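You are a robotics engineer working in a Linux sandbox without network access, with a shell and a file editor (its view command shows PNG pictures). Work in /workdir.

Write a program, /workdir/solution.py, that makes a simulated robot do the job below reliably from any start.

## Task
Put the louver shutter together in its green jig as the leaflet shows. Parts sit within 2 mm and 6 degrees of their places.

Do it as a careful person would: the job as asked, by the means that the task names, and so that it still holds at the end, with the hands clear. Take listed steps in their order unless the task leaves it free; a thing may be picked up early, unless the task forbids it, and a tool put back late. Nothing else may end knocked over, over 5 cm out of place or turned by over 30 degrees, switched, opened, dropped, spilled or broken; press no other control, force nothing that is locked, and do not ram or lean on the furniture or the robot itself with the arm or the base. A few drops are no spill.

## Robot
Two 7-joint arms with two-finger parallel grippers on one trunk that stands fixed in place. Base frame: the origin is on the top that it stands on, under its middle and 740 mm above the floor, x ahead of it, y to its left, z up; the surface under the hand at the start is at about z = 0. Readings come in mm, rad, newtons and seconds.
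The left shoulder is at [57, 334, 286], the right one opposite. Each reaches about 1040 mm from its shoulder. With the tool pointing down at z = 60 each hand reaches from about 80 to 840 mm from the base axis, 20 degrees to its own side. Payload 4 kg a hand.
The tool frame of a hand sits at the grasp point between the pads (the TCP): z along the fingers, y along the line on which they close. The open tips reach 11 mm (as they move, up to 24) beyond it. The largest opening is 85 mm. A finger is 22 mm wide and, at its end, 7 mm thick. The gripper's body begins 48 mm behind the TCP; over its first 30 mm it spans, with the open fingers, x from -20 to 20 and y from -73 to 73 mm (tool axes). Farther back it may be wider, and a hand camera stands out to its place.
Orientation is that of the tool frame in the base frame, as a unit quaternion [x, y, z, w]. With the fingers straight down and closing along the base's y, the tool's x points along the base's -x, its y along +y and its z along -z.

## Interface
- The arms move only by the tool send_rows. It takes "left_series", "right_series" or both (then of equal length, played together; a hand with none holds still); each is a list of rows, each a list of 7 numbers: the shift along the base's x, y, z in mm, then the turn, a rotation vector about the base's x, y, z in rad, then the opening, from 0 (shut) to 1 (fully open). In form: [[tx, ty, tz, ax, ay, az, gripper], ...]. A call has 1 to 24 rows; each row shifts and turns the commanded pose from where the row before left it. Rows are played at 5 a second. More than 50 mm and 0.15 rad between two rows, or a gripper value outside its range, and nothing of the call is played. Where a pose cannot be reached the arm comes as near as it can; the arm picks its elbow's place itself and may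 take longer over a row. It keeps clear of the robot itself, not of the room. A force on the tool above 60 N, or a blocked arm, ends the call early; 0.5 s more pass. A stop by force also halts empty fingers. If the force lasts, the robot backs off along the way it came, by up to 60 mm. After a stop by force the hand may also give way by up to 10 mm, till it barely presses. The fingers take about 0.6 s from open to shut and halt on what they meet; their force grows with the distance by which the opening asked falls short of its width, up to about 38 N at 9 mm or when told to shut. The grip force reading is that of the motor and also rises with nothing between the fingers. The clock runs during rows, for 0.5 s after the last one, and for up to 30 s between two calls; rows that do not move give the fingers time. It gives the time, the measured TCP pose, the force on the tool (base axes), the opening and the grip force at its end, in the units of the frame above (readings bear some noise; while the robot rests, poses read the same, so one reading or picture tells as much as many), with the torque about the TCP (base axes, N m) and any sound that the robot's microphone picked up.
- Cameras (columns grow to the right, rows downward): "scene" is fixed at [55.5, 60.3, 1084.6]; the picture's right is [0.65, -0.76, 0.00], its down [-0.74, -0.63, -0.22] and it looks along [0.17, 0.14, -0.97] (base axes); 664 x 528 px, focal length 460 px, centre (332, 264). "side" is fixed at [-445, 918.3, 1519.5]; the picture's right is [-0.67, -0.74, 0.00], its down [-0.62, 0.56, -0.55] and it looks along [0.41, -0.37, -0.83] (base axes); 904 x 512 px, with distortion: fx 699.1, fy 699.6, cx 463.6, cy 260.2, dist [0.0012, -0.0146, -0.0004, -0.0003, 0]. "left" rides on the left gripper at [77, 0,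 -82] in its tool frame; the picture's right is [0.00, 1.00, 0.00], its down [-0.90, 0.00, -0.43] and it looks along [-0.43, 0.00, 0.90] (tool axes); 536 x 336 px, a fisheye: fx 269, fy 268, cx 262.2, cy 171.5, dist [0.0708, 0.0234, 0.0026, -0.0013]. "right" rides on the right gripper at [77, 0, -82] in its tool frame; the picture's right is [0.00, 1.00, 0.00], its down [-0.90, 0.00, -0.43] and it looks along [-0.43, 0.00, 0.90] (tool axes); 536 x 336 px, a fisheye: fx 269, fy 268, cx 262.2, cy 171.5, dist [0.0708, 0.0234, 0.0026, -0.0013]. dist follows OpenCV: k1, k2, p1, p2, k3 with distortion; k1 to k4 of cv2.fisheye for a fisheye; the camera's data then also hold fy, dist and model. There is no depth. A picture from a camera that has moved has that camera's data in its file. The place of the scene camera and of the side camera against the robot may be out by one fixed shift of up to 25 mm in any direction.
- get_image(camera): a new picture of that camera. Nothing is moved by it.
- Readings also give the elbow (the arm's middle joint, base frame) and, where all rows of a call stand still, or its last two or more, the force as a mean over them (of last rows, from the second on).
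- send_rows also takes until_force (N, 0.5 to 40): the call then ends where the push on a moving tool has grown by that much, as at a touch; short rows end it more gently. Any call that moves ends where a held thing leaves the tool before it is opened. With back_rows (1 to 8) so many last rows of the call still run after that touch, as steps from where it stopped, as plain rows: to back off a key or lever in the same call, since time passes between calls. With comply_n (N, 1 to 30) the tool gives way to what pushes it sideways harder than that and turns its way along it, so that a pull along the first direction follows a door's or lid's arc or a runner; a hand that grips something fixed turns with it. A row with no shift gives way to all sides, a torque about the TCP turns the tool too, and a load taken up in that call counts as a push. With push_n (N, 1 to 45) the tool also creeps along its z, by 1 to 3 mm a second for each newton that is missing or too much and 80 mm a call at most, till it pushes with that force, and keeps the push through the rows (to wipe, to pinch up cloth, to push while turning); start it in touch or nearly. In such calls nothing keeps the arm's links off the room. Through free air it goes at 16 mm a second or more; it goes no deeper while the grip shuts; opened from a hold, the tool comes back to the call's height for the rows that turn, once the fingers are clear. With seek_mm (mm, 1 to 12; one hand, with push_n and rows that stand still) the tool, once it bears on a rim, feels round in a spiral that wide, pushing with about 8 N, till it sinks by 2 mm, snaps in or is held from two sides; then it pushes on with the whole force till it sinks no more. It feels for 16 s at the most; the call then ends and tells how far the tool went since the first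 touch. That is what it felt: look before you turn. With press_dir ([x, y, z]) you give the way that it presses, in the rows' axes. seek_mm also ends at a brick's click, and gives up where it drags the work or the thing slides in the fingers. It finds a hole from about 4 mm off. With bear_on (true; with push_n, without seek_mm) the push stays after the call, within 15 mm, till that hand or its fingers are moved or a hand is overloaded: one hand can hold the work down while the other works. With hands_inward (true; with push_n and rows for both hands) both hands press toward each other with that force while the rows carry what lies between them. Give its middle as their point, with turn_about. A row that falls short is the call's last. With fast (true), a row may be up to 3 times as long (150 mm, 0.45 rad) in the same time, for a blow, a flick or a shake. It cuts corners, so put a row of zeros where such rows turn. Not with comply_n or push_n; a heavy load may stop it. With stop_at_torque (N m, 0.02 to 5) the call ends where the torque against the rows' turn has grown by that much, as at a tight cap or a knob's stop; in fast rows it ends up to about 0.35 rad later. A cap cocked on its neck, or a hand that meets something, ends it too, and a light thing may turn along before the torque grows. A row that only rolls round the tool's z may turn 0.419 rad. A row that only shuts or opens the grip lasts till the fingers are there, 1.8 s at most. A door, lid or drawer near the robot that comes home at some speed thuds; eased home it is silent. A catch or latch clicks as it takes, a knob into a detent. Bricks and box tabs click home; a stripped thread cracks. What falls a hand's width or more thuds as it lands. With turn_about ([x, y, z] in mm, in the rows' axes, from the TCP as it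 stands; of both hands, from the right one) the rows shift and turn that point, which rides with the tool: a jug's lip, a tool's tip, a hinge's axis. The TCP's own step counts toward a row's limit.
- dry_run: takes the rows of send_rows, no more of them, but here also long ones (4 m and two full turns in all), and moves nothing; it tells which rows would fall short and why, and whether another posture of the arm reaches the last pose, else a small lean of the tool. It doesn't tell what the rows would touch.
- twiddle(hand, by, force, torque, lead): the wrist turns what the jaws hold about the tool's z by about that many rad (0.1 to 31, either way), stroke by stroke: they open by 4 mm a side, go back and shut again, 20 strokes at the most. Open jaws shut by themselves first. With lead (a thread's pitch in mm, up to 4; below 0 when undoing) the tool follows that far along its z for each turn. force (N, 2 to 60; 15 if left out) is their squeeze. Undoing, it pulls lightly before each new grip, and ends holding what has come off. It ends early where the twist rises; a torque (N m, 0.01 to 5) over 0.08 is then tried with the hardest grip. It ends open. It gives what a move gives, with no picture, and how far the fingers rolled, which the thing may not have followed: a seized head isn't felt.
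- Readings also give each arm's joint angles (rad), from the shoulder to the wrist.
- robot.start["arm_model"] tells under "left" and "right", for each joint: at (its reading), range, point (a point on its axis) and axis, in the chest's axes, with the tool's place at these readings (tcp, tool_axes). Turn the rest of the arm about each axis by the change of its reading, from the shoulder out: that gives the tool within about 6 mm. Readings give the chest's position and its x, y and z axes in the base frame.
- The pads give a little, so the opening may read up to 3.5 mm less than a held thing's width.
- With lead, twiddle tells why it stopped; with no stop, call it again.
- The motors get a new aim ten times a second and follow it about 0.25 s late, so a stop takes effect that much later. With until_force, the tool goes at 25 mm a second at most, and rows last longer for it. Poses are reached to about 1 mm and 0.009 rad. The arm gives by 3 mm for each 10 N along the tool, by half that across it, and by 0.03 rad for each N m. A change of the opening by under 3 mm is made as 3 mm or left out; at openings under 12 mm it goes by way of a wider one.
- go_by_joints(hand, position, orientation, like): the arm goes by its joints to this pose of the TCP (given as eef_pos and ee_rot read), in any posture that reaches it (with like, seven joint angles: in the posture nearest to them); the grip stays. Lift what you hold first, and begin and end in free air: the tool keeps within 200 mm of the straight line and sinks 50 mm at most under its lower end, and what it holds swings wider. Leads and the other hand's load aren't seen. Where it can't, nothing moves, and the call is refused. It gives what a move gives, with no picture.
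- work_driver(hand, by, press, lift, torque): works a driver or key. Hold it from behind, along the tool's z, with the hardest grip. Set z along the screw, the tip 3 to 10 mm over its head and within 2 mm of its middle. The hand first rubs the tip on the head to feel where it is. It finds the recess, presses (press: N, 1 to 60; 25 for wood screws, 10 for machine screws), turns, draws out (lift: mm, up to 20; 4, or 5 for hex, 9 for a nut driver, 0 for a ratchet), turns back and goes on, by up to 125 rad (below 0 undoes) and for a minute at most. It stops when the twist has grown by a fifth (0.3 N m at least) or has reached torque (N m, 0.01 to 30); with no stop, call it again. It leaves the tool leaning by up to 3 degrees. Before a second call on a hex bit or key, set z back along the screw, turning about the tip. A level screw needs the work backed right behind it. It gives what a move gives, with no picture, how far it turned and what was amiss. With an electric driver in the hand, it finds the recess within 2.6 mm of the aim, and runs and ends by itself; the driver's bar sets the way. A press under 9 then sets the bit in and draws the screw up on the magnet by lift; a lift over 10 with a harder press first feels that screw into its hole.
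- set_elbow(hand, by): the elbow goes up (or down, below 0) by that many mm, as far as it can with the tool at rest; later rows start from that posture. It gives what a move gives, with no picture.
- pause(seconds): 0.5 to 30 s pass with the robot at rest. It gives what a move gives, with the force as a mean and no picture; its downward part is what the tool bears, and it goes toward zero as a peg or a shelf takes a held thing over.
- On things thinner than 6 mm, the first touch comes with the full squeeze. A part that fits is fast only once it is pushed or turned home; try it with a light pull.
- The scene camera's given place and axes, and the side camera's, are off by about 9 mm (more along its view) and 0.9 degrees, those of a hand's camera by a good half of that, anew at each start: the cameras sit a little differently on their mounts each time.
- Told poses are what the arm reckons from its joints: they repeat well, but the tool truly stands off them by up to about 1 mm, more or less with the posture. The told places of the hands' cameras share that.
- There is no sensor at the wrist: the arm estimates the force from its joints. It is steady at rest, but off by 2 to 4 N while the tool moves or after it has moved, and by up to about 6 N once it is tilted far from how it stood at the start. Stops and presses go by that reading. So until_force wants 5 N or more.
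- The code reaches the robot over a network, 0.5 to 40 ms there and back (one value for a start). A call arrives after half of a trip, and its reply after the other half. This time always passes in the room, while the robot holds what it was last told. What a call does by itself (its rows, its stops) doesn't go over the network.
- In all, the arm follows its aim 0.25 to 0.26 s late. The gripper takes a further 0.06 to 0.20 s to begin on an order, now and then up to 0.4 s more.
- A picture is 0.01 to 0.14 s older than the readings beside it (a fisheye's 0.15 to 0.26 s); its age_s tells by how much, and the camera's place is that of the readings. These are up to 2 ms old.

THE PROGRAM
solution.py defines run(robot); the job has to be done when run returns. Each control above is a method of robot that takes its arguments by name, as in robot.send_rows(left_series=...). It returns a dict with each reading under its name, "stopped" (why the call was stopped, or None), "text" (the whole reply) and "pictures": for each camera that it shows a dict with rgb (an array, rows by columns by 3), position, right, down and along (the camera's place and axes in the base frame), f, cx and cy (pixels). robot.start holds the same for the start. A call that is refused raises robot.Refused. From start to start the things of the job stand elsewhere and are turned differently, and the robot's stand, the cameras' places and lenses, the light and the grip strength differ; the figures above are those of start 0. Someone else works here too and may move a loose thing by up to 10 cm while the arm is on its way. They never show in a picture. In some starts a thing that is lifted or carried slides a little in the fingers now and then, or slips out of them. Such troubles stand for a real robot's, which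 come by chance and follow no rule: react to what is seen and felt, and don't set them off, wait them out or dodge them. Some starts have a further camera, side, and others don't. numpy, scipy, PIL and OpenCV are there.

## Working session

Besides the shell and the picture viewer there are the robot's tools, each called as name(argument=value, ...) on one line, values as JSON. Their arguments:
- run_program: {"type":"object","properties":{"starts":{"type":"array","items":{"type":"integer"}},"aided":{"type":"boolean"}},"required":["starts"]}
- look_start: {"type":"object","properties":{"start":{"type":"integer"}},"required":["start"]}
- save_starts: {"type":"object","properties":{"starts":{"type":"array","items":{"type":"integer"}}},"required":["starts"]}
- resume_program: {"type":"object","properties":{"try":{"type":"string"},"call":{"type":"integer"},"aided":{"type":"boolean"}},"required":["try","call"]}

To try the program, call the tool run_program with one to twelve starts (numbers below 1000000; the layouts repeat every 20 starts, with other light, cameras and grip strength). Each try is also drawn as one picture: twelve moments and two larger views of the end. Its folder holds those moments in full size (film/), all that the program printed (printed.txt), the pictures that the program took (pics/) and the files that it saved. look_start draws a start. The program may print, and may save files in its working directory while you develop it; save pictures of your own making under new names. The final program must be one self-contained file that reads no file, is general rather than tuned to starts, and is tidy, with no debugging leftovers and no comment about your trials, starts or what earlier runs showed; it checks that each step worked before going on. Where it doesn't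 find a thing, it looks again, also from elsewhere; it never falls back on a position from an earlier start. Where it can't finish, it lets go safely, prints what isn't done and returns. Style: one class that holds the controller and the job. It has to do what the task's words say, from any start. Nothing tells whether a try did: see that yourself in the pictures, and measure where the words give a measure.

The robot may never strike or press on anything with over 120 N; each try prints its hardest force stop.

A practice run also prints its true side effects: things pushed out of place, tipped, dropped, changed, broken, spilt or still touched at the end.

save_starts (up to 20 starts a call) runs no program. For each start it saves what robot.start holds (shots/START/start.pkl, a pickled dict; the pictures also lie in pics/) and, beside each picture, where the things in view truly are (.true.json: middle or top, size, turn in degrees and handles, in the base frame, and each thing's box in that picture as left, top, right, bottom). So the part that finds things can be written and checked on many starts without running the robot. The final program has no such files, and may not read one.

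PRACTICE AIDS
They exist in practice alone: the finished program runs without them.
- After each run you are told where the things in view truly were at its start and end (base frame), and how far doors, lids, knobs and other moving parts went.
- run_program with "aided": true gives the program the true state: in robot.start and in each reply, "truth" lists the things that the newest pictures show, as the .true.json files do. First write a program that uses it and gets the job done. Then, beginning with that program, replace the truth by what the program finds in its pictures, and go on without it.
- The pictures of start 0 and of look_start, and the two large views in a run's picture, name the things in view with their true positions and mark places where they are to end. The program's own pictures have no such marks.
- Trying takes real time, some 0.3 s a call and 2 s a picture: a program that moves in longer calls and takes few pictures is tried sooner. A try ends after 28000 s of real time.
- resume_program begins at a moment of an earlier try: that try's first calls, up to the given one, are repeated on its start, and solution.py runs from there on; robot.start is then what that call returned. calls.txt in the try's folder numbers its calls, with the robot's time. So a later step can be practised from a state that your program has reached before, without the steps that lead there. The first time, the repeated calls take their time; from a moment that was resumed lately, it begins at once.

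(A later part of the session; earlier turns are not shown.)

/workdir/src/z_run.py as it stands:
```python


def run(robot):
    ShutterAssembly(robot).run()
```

View /workdir/v/a.png

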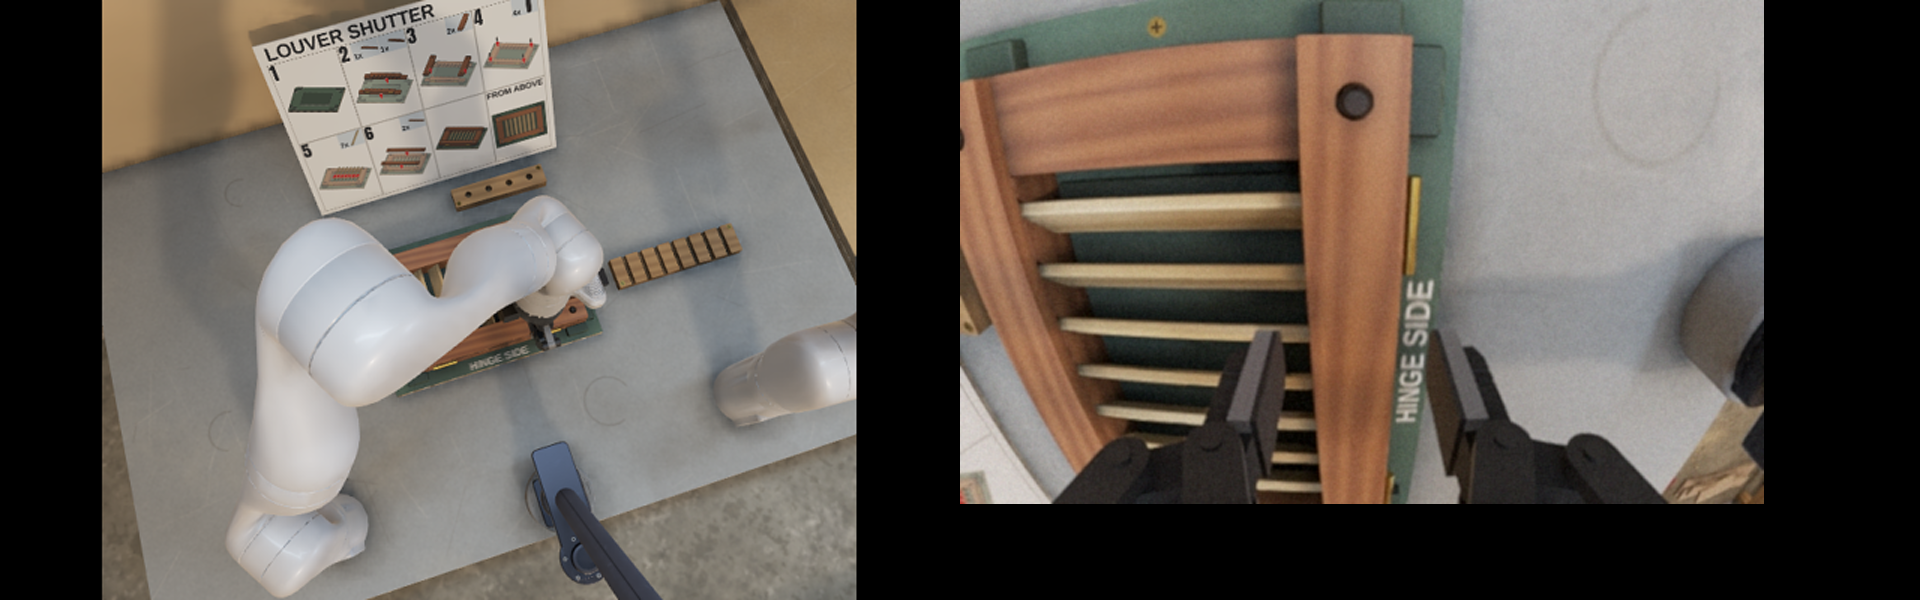

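```bash
cd /workdir && ls && wc -l src/*.py && cat build.py && cat src/a_geometry.py
```

```text
base0.py
build.py
c1.py
exp
fing.py
jig.pkl
jig2.pkl
joints.py
lib.py
m1.py
m2.py
m3.py
m4.py
m5.py
meas.py
mont.py
pics
rp.py
runs
shots
solution.py
src
start0
t1.py
t2.py
t3.py
t4.py
t5.py
t6.py
t7.py
track.py
v
vis0.py
  344 src/a_geometry.py
  176 src/b_vision.py
  141 src/c_detect.py
  102 src/d_parts.py
   55 src/dev.py
  377 src/e_class.py
    4 src/z_run.py
 1199 total
import sys,glob
parts=sorted(glob.glob('/workdir/src/[a-y]_*.py'))
args=sys.argv[1:]
if args[:1]==['final']:
    text=''.join(open(p).read() for p in parts+['/workdir/src/z_run.py'])
    text=''.join(l for l in text.splitlines(True) if not l.rstrip().endswith('#dbg'))
else:
    text=''.join(open(p).read() for p in parts+['/workdir/src/dev.py']+[a for a in args if a.endswith('.py')])
    for a in args:
        if a.endswith('.pkl'): text+='\nRESUME = %r\n'%glob.glob('/workdir/runs/'+a)[0]
open('/workdir/solution.py','w').write(text)
"""Assemble the louver shutter in its jig.

The hand cameras are calibrated on the jig, every part is located by fitting its
edges to the pictures, and each is measured again in the hand before it is seated.
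Lengths are in mm and angles in degrees unless a name says otherwise; a pose is a
4 x 4 matrix.
"""
import functools
import itertools
from types import SimpleNamespace as Record

import cv2
import numpy as np
from scipy.linalg import block_diag
from scipy.ndimage import gaussian_filter1d, maximum_filter
from scipy.spatial import ConvexHull
from scipy.spatial.transform import Rotation

X, Y, Z = np.eye(3)


# ---------------------------------------------------------------- poses and solids

def shift(x=0.0, y=0.0, z=0.0):
    pose = np.eye(4)
    pose[:3, 3] = x, y, z
    return pose


def spin(axis, degrees):
    pose = np.eye(4)
    pose[:3, :3] = Rotation.from_rotvec(np.radians(degrees) * axis).as_matrix()
    return pose


def inverse(pose):
    out = np.eye(4)
    out[:3, :3] = pose[:3, :3].T
    out[:3, 3] = -pose[:3, 3] @ pose[:3, :3]
    return out


def transform(pose, points):
    return points @ pose[:3, :3].T + pose[:3, 3]


def moved(pose, step, turn=None):
    """The pose shifted, and turned about its own origin, along the base axes."""
    out = pose.copy()
    out[:3, 3] += step
    if turn is not None:
        out[:3, :3] = Rotation.from_rotvec(turn).as_matrix() @ pose[:3, :3]
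    return out


def offset(start, end):
    """Shift (mm) and rotation vector (rad) along the base axes from one pose to another."""
    turn = Rotation.from_matrix(end[:3, :3] @ start[:3, :3].T).as_rotvec()
    return np.r_[end[:3, 3] - start[:3, 3], turn]


def gap(start, end):
    """Distance and angle between two poses."""
    step = offset(start, end)
    return np.linalg.norm(step[:3]), np.degrees(np.linalg.norm(step[3:]))


def wrap(degrees):
    return (degrees + 180.0) % 360.0 - 180.0


def unit(vectors):
    return vectors / (np.linalg.norm(vectors, axis=-1, keepdims=True) + 1e-12)


def blend(start, end, yaw=0.0, stride=35.0, steps=1):
    """Poses from start (left out) to end, turning by about `yaw` round the vertical."""
    rest = offset(moved(start, 0, np.radians(yaw) * Z), end)
    tilt = spin(Z, -yaw)[:3, :3] @ rest[3:]
    angle = abs(np.radians(yaw)) + np.linalg.norm(tilt)
    count = int(np.ceil(max(np.linalg.norm(rest[:3]) / stride, angle / 0.13, steps)))
    return [moved(moved(start, part * rest[:3], part * tilt), 0, np.radians(part * yaw) * Z)
            for part in np.arange(1, count + 1) / count]


def box(x0, x1, y0, y1, z0, z1):
    return np.sort([[x0, y0, z0], [x1, y1, z1]], axis=0).astype(float)


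def block(length, width, z0, z1):
    return box(-length / 2, length / 2, -width / 2, width / 2, z0, z1)


def solids(bodies):
    """Axes, centres and half sizes of all boxes of (pose, boxes) pairs."""
    axes, centres, halves = [np.zeros((0, 3, 3))], [np.zeros((0, 3))], [np.zeros((0, 3))]
    for pose, boxes in bodies:
        axes.append(np.tile(pose[:3, :3], (len(boxes), 1, 1)))
        centres.append(transform(pose, boxes.mean(1)))
        halves.append((boxes[:, 1] - boxes[:, 0]) / 2)
    return np.concatenate(axes), np.concatenate(centres), np.concatenate(halves)


def distances(points, scene):
    """Signed distance of each point from each box, as boxes by points."""
    axes, centres, halves = scene
    over = np.abs((points[None] - centres[:, None]) @ axes) - halves[:, None]
    return np.linalg.norm(np.maximum(over, 0), axis=2) + np.minimum(over.max(2), 0)


def clearance(points, scene, enough=30.0):
    """Least distance of the points from the boxes, counted up to `enough`."""
    axes, centres, halves = scene
    extent = (np.abs(axes) @ halves[..., None])[..., 0] + enough
    near = ((centres - extent < points.max(0)) & (centres + extent > points.min(0))).all(1)
    return distances(points, (axes[near], centres[near], halves[near])).min(initial=enough)


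def hidden(eye, points, scene, grow=-0.4):
    """Which points a box (grown by so much) hides from the eye."""
    axes, centres, halves = scene
    origin = (eye - centres)[:, None] @ axes
    rays = (points - eye)[None] @ axes + 1e-9
    size = halves[:, None] + grow
    first, second = (-size - origin) / rays, (size - origin) / rays
    enter, leave = np.minimum(first, second).max(2), np.maximum(first, second).min(2)
    return ((enter < leave) & (enter < 1) & (enter > 0)).any(0)


def skin(boxes, spacing):
    """Points spread over the surfaces of the boxes."""
    points = []
    for low, high in boxes:
        ticks = [np.linspace(a, b, int(np.ceil((b - a) / spacing)) + 1) for a, b in zip(low, high)]
        grid = np.stack(np.meshgrid(*ticks), -1).reshape(-1, 3)
        points.append(grid[(np.isclose(grid, low) | np.isclose(grid, high)).any(1)])
    return np.concatenate(points)


# ---------------------------------------------------------------- shapes
# An edge sample is a row: point, tangent, the normals of both faces, their widths.

def line(start, end, normals=(Z, Z), widths=(99, 99), spacing=3.0):
    start, end = np.array(start, float), np.array(end, float)
    count = max(2, round(np.linalg.norm(end - start) / spacing))
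    points = start + np.outer((np.arange(count) + 0.5) / count, end - start)
    return np.c_[points, np.tile(np.r_[unit(end - start), *normals, widths], (count, 1))]


def ring(x, y, z, radius, normal=Z, count=14):
    angles = np.linspace(0, 2 * np.pi, count, endpoint=False)
    spokes = np.c_[np.cos(angles), np.sin(angles), 0 * angles]
    return np.c_[[x, y, z] + radius * spokes, np.cross(Z, spokes),
                 np.tile(np.r_[normal, normal, 99, 99], (len(angles), 1))]


def box_edges(boxes, count=None):
    """Samples of the edges that the union of the boxes shows; `count` on each, if given."""
    samples = []
    for low, high in boxes:
        middle, half = (low + high) / 2, (high - low) / 2
        for (i, j, k), a, b in itertools.product([(0, 1, 2), (1, 2, 0), (2, 0, 1)], (-1, 1), (-1, 1)):
            along, one, other = np.eye(3)[i], a * np.eye(3)[j], b * np.eye(3)[k]
            centre, reach = middle + one * half + other * half, along * (half[i] - 0.8)
            spacing = 2 * (half[i] - 0.8) / count if count else 3.0 if half[i] < 25 else 6.0
            samples.append(line(centre - reach, centre + reach, (one, other), (2 * half[k], 2 * half[j]), spacing))
    samples = np.concatenate(samples)
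    scene = solids([(np.eye(4), np.array(boxes))])
    filled = sum(distances(samples[:, :3] + 0.2 * (a * samples[:, 6:9] + b * samples[:, 9:12]),
                           scene).min(0) < 0 for a in (-1, 1) for b in (-1, 1))
    return samples[filled % 2 == 1]


def shape(boxes, edges=None, marks=()):
    edges = box_edges(boxes) if edges is None else edges
    return Record(boxes=np.array(boxes), edges=np.concatenate([edges, *marks]))


JIG_HEIGHT = 12.0
FRAME_HEIGHT = 28.0
PEG_X, PEG_Y = 78.0, 130.0
PEG_LENGTH, PEG_RADIUS = 38.0, 4.85
SLOT_PITCH, SLOT_SLANT = 29.0, 40.0
SLAT = block(136.8, 5.85, -13, 13)
RACK_PITCH = 28.0
LEAFLET_SLANT = 30.0


def holes(x, low, high, radius):
    return [ring(end, 0, z, radius, normal) for end in (-x, x) for z, normal in ((low, -Z), (high, Z))]


def stile_shape(side):
    """A stile whose slots open toward side * y; the one with side = 1 bears the hinges."""
    boxes = [block(300, 34, -14, 0), block(219, 34, 0, 14)]
    edges = box_edges(boxes)
    in_mouth = np.abs((edges[:, 0] - 10 + SLOT_PITCH / 2) % SLOT_PITCH - SLOT_PITCH / 2) < 5.2
    edges = edges[~(in_mouth & (edges[:, 1] * side > 16.9) & (edges[:, 2] > 13.9))]
    marks = holes(PEG_Y, -14, 0, 4.9)
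    slope, face, back = np.tan(np.radians(SLOT_SLANT)), 17 * side, 9 * side
    for mouth in 10 + SLOT_PITCH * np.arange(-3, 4):
        marks.append(line((mouth - 3.5, back, 14), (mouth + 3.5, back, 14), spacing=2.5))
        for x in (mouth - 4.25, mouth + 4.25):
            marks.append(line((x, back + side, 14), (x, face - side, 14), spacing=2.0))
            marks.append(line((x - 2 * slope, face, 12), (x - 18 * slope, face, -4),
                              (side * Y, side * Y), spacing=5.0))
    if side > 0:
        hinges = [box(65 * end, 105 * end, -22.5, -17, 6.5, 12.5) for end in (-1, 1)]
        barrels = box_edges(hinges)
        marks.append(barrels[barrels[:, 1] < -18])
        boxes = boxes + hinges
    return shape(boxes, edges, marks)


def jig_shape():
    """The origin is on the plate's top; the hinge side lies toward -x."""
    boxes = [block(238, 344.3, -JIG_HEIGHT, 0), block(122.2, 201, 0, 2.4)]
    for a, b in itertools.product((-1, 1), repeat=2):
        boxes += [box(96 * a, 111 * a, 116 * b, 150.3 * b, 0, 9.6),
                  box(65.4 * a, 94.8 * a, 151.3 * b, 164.6 * b, 0, 9.6)]
    return shape(boxes, marks=[ring(0, 161.4 * end, 0, 4) for end in (-1, 1)])


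def leaflet_shape():
    """The board runs up z from its lower edge; the stand and the space behind count as solid."""
    corners = [(0, -210, 300), (0, -210, 0), (0, 210, 0), (0, 210, 300)]
    edges = [line(a, b, (-X, -X), spacing=10) for a, b in zip(corners, corners[1:])]
    return shape([box(0, 170, -210, 210, 0, 300)], np.concatenate(edges))


SHAPES = {
    "jig": jig_shape(),
    "jig plate": shape(jig_shape().boxes[:2]),
    "leaflet": leaflet_shape(),
    "wall": shape([box(190, 400, -1200, 1200, 0, 1200)]),
    "rack": shape([block(50, 215, 0, 18)]),
    "full rack": shape([block(50, 215, 0, 18)] + [SLAT + (0, RACK_PITCH * k, 22) for k in range(-3, 4)]),
    "peg block": shape([block(34, 160, 0, 20)], marks=[ring(0, y, 20, 5) for y in (-54, -18, 18, 54)]),
    "hinge stile": stile_shape(1),
    "plain stile": stile_shape(-1),
    "rail": shape([block(190, 40, 0, 14), block(121, 40, -14, 0)], marks=holes(PEG_X, 0, 14, 5.3)),
    "cover": shape([block(300, 34, -4.5, 4.5)], marks=holes(PEG_Y, -4.5, 4.5, 5.3)),
    "slat": shape([SLAT], box_edges([SLAT], 12)),
    "peg": shape([block(9, 9, -PEG_LENGTH / 2, PEG_LENGTH / 2)]),
}


def peg_outline(eye):
    """Edge samples of a chamfered peg's silhouette as seen from the eye (peg frame)."""
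    half = PEG_LENGTH / 2
    rims = np.concatenate([ring(0, 0, end * z, radius, count=28)[:, :3] for end in (-1, 1)
                           for z, radius in ((half, PEG_RADIUS - 1.3), (half - 1.3, PEG_RADIUS))])
    sight = unit(eye)
    rims = transform(spin(Z, np.degrees(np.arctan2(sight[1], sight[0])) + 90), rims)
    across = unit(np.cross(sight, Z + 1e-3 * X))
    rays = rims - eye
    flat = rays @ np.c_[across, np.cross(sight, across)] / (rays @ sight)[:, None]
    hull = rims[ConvexHull(flat).vertices]
    sides = np.roll(hull, -1, 0) - hull
    counts = np.maximum(np.linalg.norm(sides, axis=1).round().astype(int), 1)
    shares = np.concatenate([(np.arange(count) + 0.5) / count for count in counts])
    hull, sides = np.repeat(hull, counts, 0), np.repeat(sides, counts, 0)
    return np.c_[hull + shares[:, None] * sides, unit(sides), np.tile(np.r_[sight, sight, 99, 99], (len(hull), 1))]


def thing(kind, pose):
    return Record(key=object(), kind=kind, pose=pose, evidence=0.0, grip=None)


def bodies(things):
    return [(item.pose, SHAPES[item.kind].boxes) for item in things]


# ---------------------------------------------------------------- the robot's own shape

HANDS = ("left", "right")
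SIDE = {"left": 1, "right": -1}
FULL_OPENING = 85.0
DOWN = spin(Y, 180)
CAMERA = shift(77, 0, -82)
CAMERA_SLANT = 25.5
BOXES_BEHIND_CAMERA = 5
ROLL_LIMIT = 160.0
AIM_STEP = np.repeat([0.9, np.radians(0.5)], 3)
TABLE = np.array([box(-400, 1200, -1200, 1200, -100, 0)])
UPPER_ARM, FOREARM, WRIST_TO_TCP = 420.8, 314.3, 310.0
TRUNK = np.array([box(-55, 55, -55, 55, 0, 70), box(-110, 80, -40, 40, 70, 120),
                  box(-70, 30, -28, 28, 120, 1000),
                  box(5, 112, 278, 382, 0, 345), box(5, 112, -382, -278, 0, 345)])


def shoulder(hand):
    return np.array([60.0, 330.0 * SIDE[hand], 286.0])


def fingertip(opening):
    """How far the fingertips reach beyond the TCP."""
    return np.sqrt(57 ** 2 - (opening / 2 - 5.5) ** 2) - 32.6


def gripper_boxes(opening):
    """Fingers (the first four boxes), links, body, camera and wrist in the tool frame."""
    half, tip, spread = opening / 2, fingertip(opening), opening / FULL_OPENING
    fingers, links = [], []
    for side in (-1, 1):
        fingers += [box(-11, 11, side * half, side * (half + 7), tip - 38, tip),
                    box(-10, 10, side * (half + 7), side * (half + 13), tip - 38, tip - 5.5)]
        inner = np.linspace((half + 8, tip - 43), (13, -85), 5)
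        outer = np.linspace((half + 25, tip - 50), (57 + 9 * spread, -63 - 24 * spread), 6)
        links += [box(-width, width, side * (y - 7), side * (y + 7), z - 7, z + 7)
                  for width, chain in ((19.5, inner), (13, outer)) for y, z in chain]
        links.append(box(-13, 13, side * (half + 7), side * (half + 24), tip - 54, tip - 40))
    body = [block(40, 50, -70, -48), block(40, 84, -105, -70), block(76, 76, -145, -103),
            box(-57, -33, -17, 17, -120, -84), box(35, 98, -15, 15, -122, -84),
            box(30, 82, -50, 50, -172, -138), block(80, 80, -350, -145)]
    return np.array(fingers + links + body)


def limb(start, end, radius):
    """A (pose, boxes) pair round a straight arm link."""
    pose = shift(*start)
    pose[:3, :3] = Rotation.align_vectors([unit(end - start)], [Z])[0].as_matrix()
    return pose, np.array([block(2 * radius, 2 * radius, -radius, np.linalg.norm(end - start) + radius)])


def posture(hand, tool):
    """The arm with its elbow up: strain (above 1 beyond its limits), wrist roll, elbow height."""
    line_up = tool[:3, 3] - WRIST_TO_TCP * tool[:3, 2] - shoulder(hand)
    span = np.linalg.norm(line_up)
    line_up /= span
    outward = unit(line_up * [1, 1, 0])
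    along = np.clip((span ** 2 + UPPER_ARM ** 2 - FOREARM ** 2) / (2 * span), 0, UPPER_ARM)
    elbow = along * line_up + np.sqrt(UPPER_ARM ** 2 - along ** 2) * unit(Z - line_up[2] * line_up)
    forearm = unit(span * line_up - elbow) @ tool[:3, :3]
    tilt, bend, roll = np.degrees([np.arctan2(elbow @ outward, elbow[2]), np.arccos(forearm[2]),
                                   np.arctan2(-forearm[1], forearm[0])])
    twist = -np.cross(unit(span * line_up - elbow), tool[:3, 2]) @ np.cross(Z, outward)
    strain = max((330 - span) / 72, (span - 620) / 100, (24 - tilt) / 15,
                 (bend - 90) / 22, (38 - bend) / 20, 0.7 + 2 * twist, 0)
    return Record(strain=strain, roll=roll, elbow=elbow[2] + shoulder(hand)[2])


import warnings; warnings.simplefilter('ignore')  #dbg
def pv(p): return '(%.1f %.1f %.1f | %.1f %.1f %.1f)' % (*p[:3, 3], *Rotation.from_matrix(p[:3, :3]).as_euler('xyz', degrees=True))  #dbg
```

```bash
cd /workdir && cat src/b_vision.py src/c_detect.py
```

```text
# ---------------------------------------------------------------- measuring in pictures

def make_view(picture, mount, screens):
    """A hand camera's picture; `screens` are the robot's own bodies in front of it."""
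    told = shift(*picture["position"])
    axes = np.c_[picture["right"], picture["down"], picture["along"]]
    told[:3, :3] = Rotation.from_matrix(axes).as_matrix()
    view = Record(rgb=picture["rgb"].astype(np.float32), told=told, mount=mount,
                  drift=Record(pose=np.eye(4)), screens=screens, dist=list(picture["dist"]),
                  focal=np.array([picture["f"], picture["fy"]]),
                  centre=np.array([picture["cx"], picture["cy"]]))
    mask_screens(view)
    return view


def camera(view):
    return view.told @ view.mount.pose @ view.drift.pose


def fisheye(view, angles):
    return angles * np.polyval(view.dist[::-1] + [1], angles ** 2)


def project(view, points):
    local = transform(inverse(camera(view)), points)
    radius = np.hypot(local[..., 0], local[..., 1]) + 1e-9
    angles = np.minimum(np.arctan2(radius, local[..., 2]), 1.5)
    return local[..., :2] * (fisheye(view, angles) / radius)[..., None] * view.focal + view.centre


def mask_screens(view, step=4):
    """Note in the view which pixels show the room, and not one of its screens."""
    height, width = view.rgb.shape[:2]
    pixels = np.stack(np.meshgrid(np.arange(0, width, step), np.arange(0, height, step)), -1)
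    flat = (pixels.reshape(-1, 2) + (step - 1) / 2 - view.centre) / view.focal
    table = np.linspace(0, 1.5, 60)
    angles = np.interp(np.linalg.norm(flat, axis=1), fisheye(view, table), table)
    rays = np.c_[unit(flat) * np.sin(angles)[:, None], np.cos(angles)] @ camera(view)[:3, :3].T
    eye = camera(view)[:3, 3]
    ends = eye + rays * (eye[2] / np.maximum(-rays[:, 2:], 0.2))
    view.blockers = solids(view.screens)
    covered = hidden(eye, ends, view.blockers, grow=2.0).reshape(pixels.shape[:2])
    view.clear = cv2.resize((~covered).astype(np.float32), (width, height))
    view.clear[:3] = view.clear[-3:] = view.clear[:, :3] = view.clear[:, -3:] = 0


def sample(image, pixels):
    """Values of the image at a grid of pixels; zero outside."""
    return cv2.remap(image, pixels.astype(np.float32), None, cv2.INTER_LINEAR)


def visible_edges(view, item, scene):
    """Edge samples of the thing that the view shows apart from their neighbours."""
    eye = camera(view)[:3, 3]
    own_eye = transform(inverse(item.pose), eye)
    edges = peg_outline(own_eye) if item.kind == "peg" else SHAPES[item.kind].edges
    sight = own_eye - edges[:, :3]
    distance = np.linalg.norm(sight, axis=1, keepdims=True)
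    facing = (edges[:, 6:12].reshape(-1, 2, 3) @ sight[..., None])[..., 0] / distance
    breadth = facing * edges[:, 12:14] * view.focal[0] / distance
    blurred_crease = (facing.min(1) > 0) & (breadth.min(1) < 3)
    points = transform(item.pose, edges[:, :3])
    pixels = project(view, points)
    usable = (facing.max(1) > 0.12) & ~blurred_crease
    usable &= ((pixels > 3) & (pixels < np.array(view.clear.shape[::-1]) - 4)).all(1)
    usable[usable] = ~hidden(eye, points[usable], scene)
    doubtful = usable & (sample(view.clear, pixels[None])[0] < 0.99)
    usable[doubtful] = ~hidden(eye, points[doubtful], view.blockers, grow=1.0)
    return edges[usable]


def tinted_face(item, edges):
    """A peg is darker than all around it, a slat's top paler: that face's middle, edges and tint."""
    if item.kind == "peg":
        return item.pose[:3, 3], np.full(len(edges), True), np.full(3, -0.13)
    up = item.pose[2, :3]
    normal = np.sign(up) * (np.abs(up) == np.abs(up).max())
    bounding = (edges[:, 6:12].reshape(-1, 2, 3) @ normal).max(1) > 0.9
    return transform(item.pose, normal * SLAT[1]), bounding, np.array([1, 1, -0.8])


def match_edges(view, item, scene, reach):
    """For each visible edge sample, the picture's edge within `reach` pixels across it."""
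    edges = visible_edges(view, item, scene)
    if len(edges) < 3:
        return None
    points = transform(item.pose, edges[:, :3])
    pixels = project(view, points)
    along = unit(project(view, points + 0.1 * edges[:, 3:6] @ item.pose[:3, :3].T) - pixels)
    across = along[:, ::-1] * [-1, 1]
    steps = np.arange(-reach - 3, reach + 3.01, 0.5)
    lines = pixels[:, None] + across[:, None] * steps[:, None]
    lines = np.clip([lines + side * along[:, None] for side in (-1.5, -0.5, 0.5, 1.5)],
                    0, np.array(view.rgb.shape[1::-1]) - 1)
    profiles = np.mean([sample(view.rgb, grid) for grid in lines], axis=0)
    slopes = 2 * gaussian_filter1d(profiles, 1.8, axis=1, order=1)
    light = slopes.mean(2)
    strength = np.sqrt(light ** 2 + 4 * ((slopes - light[..., None]) ** 2).sum(2))
    if item.kind in ("peg", "slat"):
        middle, bounding, tint = tinted_face(item, edges)
        inward = ((project(view, middle) - pixels) * across).sum(1, keepdims=True)
        strength[bounding] = np.maximum(slopes @ tint * np.sign(inward), 0)[bounding]
    peaks = (strength == maximum_filter(strength, (1, 3))) & (np.abs(steps) <= reach)
    best = (peaks * strength ** 0.5 * np.exp(-(steps / reach) ** 2)).argmax(1).clip(1, len(steps) - 2)
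    rows = np.arange(len(edges))
    before, peak, after = (strength[rows, best + k] for k in (-1, 0, 1))
    bend = np.minimum(before - 2 * peak + after, -1e-6)
    error = steps[best] + np.clip(0.25 * (before - after) / bend, -0.5, 0.5)
    weights = np.where(peaks[rows, best] & (peak > 4), np.minimum(peak / 10, 1), 0)
    return Record(view=view, item=item, points=edges[:, :3], across=across, error=error,
                  pixels=pixels + error[:, None] * across, weights=weights)


def match_all(views, items, others, reach):
    matches = []
    for item in items:
        screens = {other.key: other for other in items + others if other is not item or item.kind != "peg"}
        scene = solids(bodies(screens.values()))
        matches += [match_edges(view, item, scene, reach) for view in views]
    return [match for match in matches if match]


def unknown(owner, shifts, turns, axes=np.eye(3)):
    """A pose to be fitted, with its spread (mm and degrees) along the given axes."""
    both = np.kron(np.eye(2), axes)
    spread = np.r_[np.ones(3) * shifts, np.radians(np.ones(3) * turns)]
    return Record(owner=owner, prior=owner.pose, precision=both @ np.diag(spread ** -2) @ both.T)


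def sensitivity(match, unknowns):
    """Errors of the matched samples in pixels, and their change with each unknown."""
    view, item = match.view, match.item
    points = transform(item.pose, match.points)
    probes = project(view, points + 0.01 * np.vstack([np.zeros(3), np.eye(3)])[:, None])
    errors = ((probes - match.pixels) * match.across).sum(2)
    slope = (errors[1:] - errors[0]).T / 0.01
    pose = camera(view)
    by_item = np.c_[slope, np.cross(points - item.pose[:3, 3], slope)]
    by_camera = -np.c_[slope @ pose[:3, :3], np.cross(points - pose[:3, 3], slope) @ pose[:3, :3]]
    columns = [by_item * (u.owner is item) + by_camera * (u.owner is view.mount or u.owner is view.drift)
               for u in unknowns]
    return errors[0], np.hstack(columns)


def fit(views, items, others, unknowns, reaches):
    """Adjust the unknown poses till the edges of the items lie on those of the pictures."""
    for reach in reaches:
        matches = match_all(views, items, others, reach)
        for _ in range(3):
            normal = block_diag(*[u.precision for u in unknowns])
            pull = np.concatenate([u.precision @ offset(u.owner.pose, u.prior) for u in unknowns])
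            for match in matches:
                errors, change = sensitivity(match, unknowns)
                weighted = change.T * match.weights / (1 + (4 * errors / reach) ** 2)
                normal += weighted @ change
                pull -= weighted @ errors
            for u, step in zip(unknowns, np.linalg.solve(normal, pull).reshape(-1, 6)):
                u.owner.pose = moved(u.owner.pose, step[:3], step[3:])


def evidence(views, item, others):
    """The share of the thing's visible edges that the pictures confirm."""
    votes = [m.weights * np.exp(-(m.error / 1.2) ** 2) for m in match_all(views, [item], others, 2)]
    return sum(vote.sum() for vote in votes) / (sum(len(vote) for vote in votes) + 5)


def best_fit(view, spread, others, guesses, reaches):
    """Fit the owner of the unknown from each guessed pose and keep the best confirmed result."""
    item, results = spread.owner, []
    for item.pose in guesses:
        fit([view], [item], others, [spread], reaches)
        change = offset(spread.prior, item.pose)
        results.append((evidence([view], item, others) - 0.05 * np.sqrt(change @ spread.precision @ change), item.pose))
    item.pose = max(results, key=lambda result: result[0])[1]


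# ---------------------------------------------------------------- finding things

CELL = 2.0
SURE = 0.6


def log_colours(view):
    logs = np.log(cv2.GaussianBlur(view.rgb, (0, 0), 0.7) + 6)
    return np.dstack([logs[..., 0] - logs[..., 1], logs[..., 2] - logs[..., 1], logs.mean(2)])


def table_colour(views):
    """The grey table's colour in the pictures of one camera."""
    colours = np.concatenate([log_colours(view)[view.clear > 0.99][::7] for view in views])
    grey = (np.abs(colours[:, :2] - [0.04, -0.06]) < 0.15).all(1) & (colours[:, 2] > np.log(70))
    return np.median(colours[grey], axis=0)


def colour_mask(view, colour):
    """How surely each pixel has the named colour, from 0 to 1."""
    red, blue, light = np.moveaxis(log_colours(view) - view.mount.table, 2, 0)
    margins = {"green": (-red - 0.08, -red - blue - 0.15),
               "red": (red - 0.18, red + 0.7 * blue - 0.09),
               "tan": (-blue - 0.15, 0.05 - red - 0.7 * blue, red + 0.02),
               "dark": ((-light - 0.7) / 4, 0.25 - np.abs(red))}[colour]
    return np.clip(0.5 + np.min(margins, axis=0) / 0.08, 0, 1).astype(np.float32)


def overhead(views, colour, heights, area):
    """A map of the table: how surely the views agree on that colour at all the heights."""
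    grid = np.stack(np.meshgrid(*[np.arange(*span, CELL) for span in area], indexing="ij"), -1)
    masks = [np.dstack([colour_mask(view, colour) * view.clear, view.clear]) for view in views]
    layers = []
    for height in heights:
        points = np.dstack([grid, np.full(grid.shape[:2], height)])
        total = np.zeros(grid.shape)
        for view, mask in zip(views, masks):
            nearness = 300 ** 2 / ((points - camera(view)[:3, 3]) ** 2).sum(2, keepdims=True)
            total += sample(mask, project(view, points)) * nearness ** 2
        layers.append(total[..., 0] / (total[..., 1] + 0.002))
    return np.min(layers, axis=0).astype(np.float32) ** 2


def find_patches(chart, area, outline, border, least):
    """Planar poses at which the outline's boxes stand out in a map, the clearest first."""
    middles, halves = outline.mean(1)[:, :2], (outline[:, 1] - outline[:, 0])[:, :2] / 2
    extent = np.abs(outline[..., :2]).max((0, 1))
    reach = int((np.linalg.norm(extent) + border) / CELL) + 1
    grid = np.stack(np.mgrid[-reach:reach + 1, -reach:reach + 1], -1) * CELL
    best, best_yaw = np.zeros_like(chart), np.zeros_like(chart)
    for yaw in np.arange(0, 180, max(2.0, 250 / extent.max())):
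        outside = (np.abs((grid @ spin(Z, yaw)[:2, :2])[:, :, None] - middles) - halves).max(3).min(2)
        inner = np.clip(0.5 - outside / CELL, 0, 1)
        around = np.clip(0.5 - (outside - border) / CELL, 0, 1) - inner
        score = cv2.filter2D(chart, -1, inner / inner.sum() - around / around.sum(),
                             borderType=cv2.BORDER_CONSTANT)
        best_yaw[score > best] = yaw
        best = np.maximum(best, score)
    peaks = np.argwhere((best == maximum_filter(best, int(extent.min() + 3) | 1)) & (best > least))
    return [shift(area[0][0] + i * CELL, area[1][0] + j * CELL) @ spin(Z, best_yaw[i, j])
            for i, j in sorted(peaks, key=lambda peak: -best[tuple(peak)])]


def footprint(colour, heights, outline, border, least, guesses):
    return Record(colour=colour, heights=heights, outline=np.array(outline), border=border,
                  least=least, guesses=guesses)


RACK_PLACES = [shift(0, RACK_PITCH * k, 22) for k in range(-3, 4)]
FIXTURES = [
    footprint("tan", [31], [transform(place, SHAPES["slat"].boxes[0]) for place in RACK_PLACES], 11, 0.15,
              [("full rack", np.eye(4))]),
    footprint("tan", [15], [block(34, 160, 0, 0)], 10, 0.5, [("peg block", np.eye(4))]),
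]
LOOSE_PARTS = [
    footprint("red", [8], [block(300, 34, 0, 0)], 10, 0.4,
              [("cover", shift(z=4.5))] + [(kind, shift(z=14) @ spin(Z, yaw))
                                           for kind in ("hinge stile", "plain stile") for yaw in (0, 180)]),
    footprint("red", [20], [block(190, 40, 0, 0)], 10, 0.4, [("rail", shift(z=14))]),
    footprint("dark", [8, 19, 30], [block(9, 9, 0, 0)], 6, 0.15, [("peg", shift(z=PEG_LENGTH / 2))]),
    footprint("dark", [5], [block(38, 9, 0, 0)], 5, 0.2, [("peg", shift(z=PEG_RADIUS) @ spin(Y, 90))]),
]


def resting(item, spread=8.0):
    """The unknown of a thing that can only slide and turn on its support."""
    return unknown(item, (spread, spread, 0.05), (0.01, 0.01, spread))


def recognise(views, area, footprints, known):
    """The things in the area that the pictures confirm, apart from the known ones."""
    found = []
    for mark in footprints:
        chart = overhead(views, mark.colour, mark.heights, area)
        for patch in find_patches(chart, area, mark.outline, mark.border, mark.least)[:12]:
            if clearance(patch[None, :3, 3] + mark.heights[0] * Z, solids(bodies(known + found))) < 2:
                continue
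            guesses = [thing(kind, patch @ rest) for kind, rest in mark.guesses]
            for guess in guesses:
                near = nearest_views(views, guess)
                fit(near, [guess], known + found, [resting(guess)], (5, 3, 2))
                guess.evidence = evidence(near, guess, known + found)
            best = max(guesses, key=lambda guess: guess.evidence)
            if 0.5 < best.evidence < 0.72: print('   seen', best.kind, pv(best.pose), [float(round(g.evidence, 2)) for g in guesses])  #dbg
            if best.evidence > SURE:
                found.append(best)
    return found


def nearest_views(views, item, count=5):
    """The views that show most of the thing, from closest by."""
    def worth(view):
        points = transform(item.pose, SHAPES[item.kind].edges[::4, :3])
        shown = sample(view.clear, project(view, points)[None]).mean()
        return shown / np.linalg.norm(camera(view)[:3, 3] - item.pose[:3, 3])
    return sorted(views, key=worth, reverse=True)[:count]


def find_jig(views, area):
    """The jig's rough pose; its lettering tells the hinge side."""
    chart = overhead(views, "green", [JIG_HEIGHT], area)
    patches = find_patches(chart, area, SHAPES["jig"].boxes[:1], 30, 0.4)
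    if not patches:
        return None

    def green_at_lettering(pose):
        strip = transform(pose, skin([box(-112, -96, -45, 45, 0, 0)], 4))
        return sample(chart, ((strip[None, :, :2] - np.array(area)[:, 0]) / CELL)[..., ::-1]).mean()
    return min((shift(z=JIG_HEIGHT) @ patches[0] @ spin(Z, yaw) for yaw in (0, 180)), key=green_at_lettering)


def find_leaflet(views, jig):
    """The leaflet that stands somewhere behind the jig."""
    guesses = [thing("leaflet", shift(*jig.pose[:2, 3], 6) @ shift(x, y) @ spin(Z, yaw) @ spin(Y, LEAFLET_SLANT))
               for x, y, yaw in itertools.product(range(165, 270, 25), range(-100, 101, 25), (-3, 3))]
    for guess in guesses:
        fit(views, [guess], [jig], [unknown(guess, (20, 20, 0.1), (0.01, 0.01, 4))], (14, 7, 3))
        guess.evidence = evidence(views, guess, [jig])
    return max(guesses, key=lambda guess: guess.evidence)
```

```bash
cd /workdir && cat src/d_parts.py src/dev.py src/z_run.py
```

```text
# ---------------------------------------------------------------- the parts and their places

def part(width, top, leans, offsets, depths, alike, landmark, entry, stages=(), shortfalls=(0,), hover=9):
    """How a kind of part is handled; it is gripped across its own y and seated down its own z.

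    alike: turns that leave it unchanged; landmark: x of a feature that the camera has to see in
    the hand; entry: height over its place where it begins to engage; shortfalls: heights over
    its place at which it may be let go. The choices for a grip are listed best first.
    """
    grips = []
    for flip, lean, (along, a), (depth, d) in itertools.product(
            (0, 180), leans, zip(offsets, itertools.count()), zip(depths, itertools.count())):
        tips = shift(along, 0, top - depth + 11 * abs(np.sin(np.radians(lean))))
        tool = tips @ spin(Z, flip) @ DOWN @ spin(Y, lean) @ shift(z=-fingertip(width))
        marks = transform(inverse(tool @ CAMERA), np.array([[-landmark, 0, top], [landmark, 0, top]]))
        angles = np.degrees(np.arctan2(-marks[:, 0], marks[:, 2]))
        if not landmark or ((angles > -3) & (angles < 30)).any():
            grips.append(Record(tool=tool, cost=((lean - leans[0]) / 20) ** 2 + 0.15 * a + 0.6 * d))
    return Record(width=width, top=top, grips=sorted(grips, key=lambda grip: grip.cost),
                  alike=alike, entry=entry, stages=stages, shortfalls=shortfalls, hover=hover)


LEANS = (0, -12, 12, -24, 24, -36, 36)
ONE_WAY = [np.eye(4)]
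BOTH_WAYS = [np.eye(4), spin(Z, 180)]
STILE = part(34, 14, LEANS, (0, -15, 15, -30, 30, -45, 45), (22, 15, 9), ONE_WAY, 55, 10)
PARTS = {
    "hinge stile": STILE,
    "plain stile": STILE,
    "rail": part(40, 14, LEANS, (0, -12, 12, -25, 25, -40, 40), (20, 14, 9), BOTH_WAYS, 84, 14,
                 [(-0.7, 1.5, 3, 14), (1.4, 1.5, 3, 8)]),
    "cover": part(34, 4.5, LEANS, (-45, 45, -55, 55, -70, 70, -85, 85), (7,), BOTH_WAYS, 136, 10),
    "slat": part(5.6, 13, (-9, -14, -20, -26), (0,), (13, 10, 8), BOTH_WAYS, 0, 31,
                 [(-0.6, -0.3, 3, 31), (1.1, -0.3, 3, 22)], (4, 9, 14, 17, 20, 22), 16),
    "peg": part(2 * PEG_RADIUS, PEG_LENGTH / 2, (0, -15, 15, -30, 30, -45, 45), (0,), (15, 12),
                [spin(X, flip) @ spin(Z, yaw) for flip in (0, 180) for yaw in range(0, 360, 15)],
                0, FRAME_HEIGHT - 3, (), (3, 6, 9), 30),
}


def leaflet_places():
    """The places in the jig's frame, in the leaflet's order.

    Each names the earlier places that it has to match, with the points (x, y) where it meets them.
    """
    def place(name, kind, pose, *joints):
        return Record(name=name, kind=kind, pose=pose, joints=joints, item=None)

    lengthwise, middle = spin(Z, -90), FRAME_HEIGHT / 2
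    stiles = {x: place(kind, kind, shift(x, 0, middle) @ lengthwise)
              for kind, x in (("hinge stile", -PEG_X), ("plain stile", PEG_X))}
    rails = {y: place(f"rail {n}", "rail", shift(0, y, middle) @ spin(Z, 180 * (y < 0)),
                      *[(stiles[x], (x, y)) for x in stiles])
             for n, y in enumerate((PEG_Y, -PEG_Y), 1)}
    pegs = [place(f"peg {n}", "peg", shift(x, y, 3 + PEG_LENGTH / 2), (stiles[x], (x, y)), (rails[y], (x, y)))
            for n, (x, y) in enumerate(itertools.product(stiles, rails), 1)]
    slats = [place(f"slat {n}", "slat", shift(0, y, 16) @ spin(X, SLOT_SLANT),
                   *[(stiles[x], (0.85 * x, y)) for x in stiles])
             for n, y in enumerate(SLOT_PITCH * np.arange(3, -4, -1), 1)]
    covers = [place(f"cover {n}", "cover", shift(x, 0, FRAME_HEIGHT + 4.5) @ lengthwise,
                    *[(stiles[x], (x, y)) for y in rails])
              for n, x in enumerate((PEG_X, -PEG_X), 1)]
    return [*stiles.values(), *rails.values(), *pegs, *slats, *covers]


def matching_pose(place, jig):
    """Where the part has to go so as to meet the parts that are in already."""
    if not place.joints:
        return jig.pose @ place.pose
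    points, errors = [], []
    for other, point in place.joints:
        actual = inverse(jig.pose) @ nearest_alike(other.item, jig.pose @ other.pose)
        points.append(np.r_[point, FRAME_HEIGHT / 2])
        errors.append(transform(actual @ inverse(other.pose), points[-1]) - points[-1])
    span = points[1] - points[0]
    turn = np.cross(span, errors[1] - errors[0])[2] / (span @ span + 1)
    return jig.pose @ moved(place.pose, np.mean(errors, axis=0) * [1, 1, 0], turn * Z)


def nearest_alike(item, pose):
    """Of the poses that look the same as the item's own, the nearest to the given one."""
    return min((item.pose @ turn for turn in PARTS[item.kind].alike), key=lambda own: gap(own, pose)[1])


@functools.lru_cache(maxsize=64)
def gripper_skin(opening):
    boxes = gripper_boxes(opening)
    return np.r_[skin(boxes[:4], 5.5), skin(boxes[4:], 16)]


def effort(hand, tools):
    """How awkward the poses are for the arm."""
    arms = [posture(hand, tool) for tool in tools]
    strain, roll = max(arm.strain for arm in arms), max(abs(arm.roll) for arm in arms)
    return np.inf if strain > 1 or roll > ROLL_LIMIT else 4 * strain ** 3 + (roll / 150) ** 6


def crowding(room):
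    """The price of passing a thing at this distance."""
    return np.inf if room < -2.5 else 1.5 * max(2.5 - room, 0) ** 2 + 0.02 * max(8 - room, 0)


# ======== development harness (not part of the final file)
import pickle as _pickle, time as _time, traceback as _tb


class _Recorder:
    def __init__(s, robot):
        s._r = robot; s.start = robot.start; s.Refused = robot.Refused; s.n = 0; s.t0 = _time.time(); s.truth = None
        s._f = open('replies.pkl', 'wb'); s._dump('start', {}, robot.start)

    def _dump(s, name, kw, r):
        if isinstance(r, dict):
            r = dict(r)
            r['pictures'] = {k: dict(p, rgb=cv2.imencode('.png', p['rgb'])[1]) for k, p in (r.get('pictures') or {}).items() if k in HANDS}
        _pickle.dump((name, kw, r), s._f); s._f.flush()

    def true(s, item):
        near = [t for t in getattr(s, 'truth', None) or [] if item.kind.split()[-1] in t['name']]
        if not near: return ''
        t = min(near, key=lambda t: np.linalg.norm(item.pose[:3, 3] - t['centre']))
        d = np.array(t['centre']) - item.pose[:3, 3] + (item.kind == 'hinge stile') * 2.75 * item.pose[:3, 1]
        return 'true-est %s tilt %s' % ((d @ item.pose[:3, :3]).round(1), t['tilt']) if np.linalg.norm(d) < 25 else ''

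    def checkpoint(s, job):
        _pickle.dump({k: v for k, v in vars(job).items() if k not in ('robot', 'reading')}, open('state_%03d.pkl' % s.n, 'wb'))

    def __getattr__(s, name):
        f = getattr(s._r, name)
        def call(**kw):
            try:
                r = f(**kw)
            except s.Refused as e:
                s._dump(name, kw, 'REFUSED ' + str(e)); print('REFUSED', name, e); raise
            s.n += 1; s._dump(name, kw, r); s.truth = r.get('truth')
            if r.get('stopped'): print('   [%d]' % s.n, r['stopped'][:90])
            return r
        return call


def run(robot):
    rec = _Recorder(robot)
    if 'RESUME' in globals():
        job = ShutterAssembly.__new__(ShutterAssembly)
        vars(job).update(_pickle.load(open(RESUME, 'rb')), robot=rec, reading=robot.start)
        rec.n = int(RESUME[-7:-4])
        if 'left_eef_pos' not in job.reading:
            job.reading = rec.pause(seconds=0.5)
    else:
        job = ShutterAssembly(rec)
    try:
        experiment(job) if 'experiment' in globals() else job.run()
    except Exception:
        print(_tb.format_exc())
    print('calls', rec.n, 'real', round(_time.time() - rec.t0), 'cpu', round(_time.process_time()), 'robot t', job.reading['t'])


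def run(robot):
    ShutterAssembly(robot).run()
```

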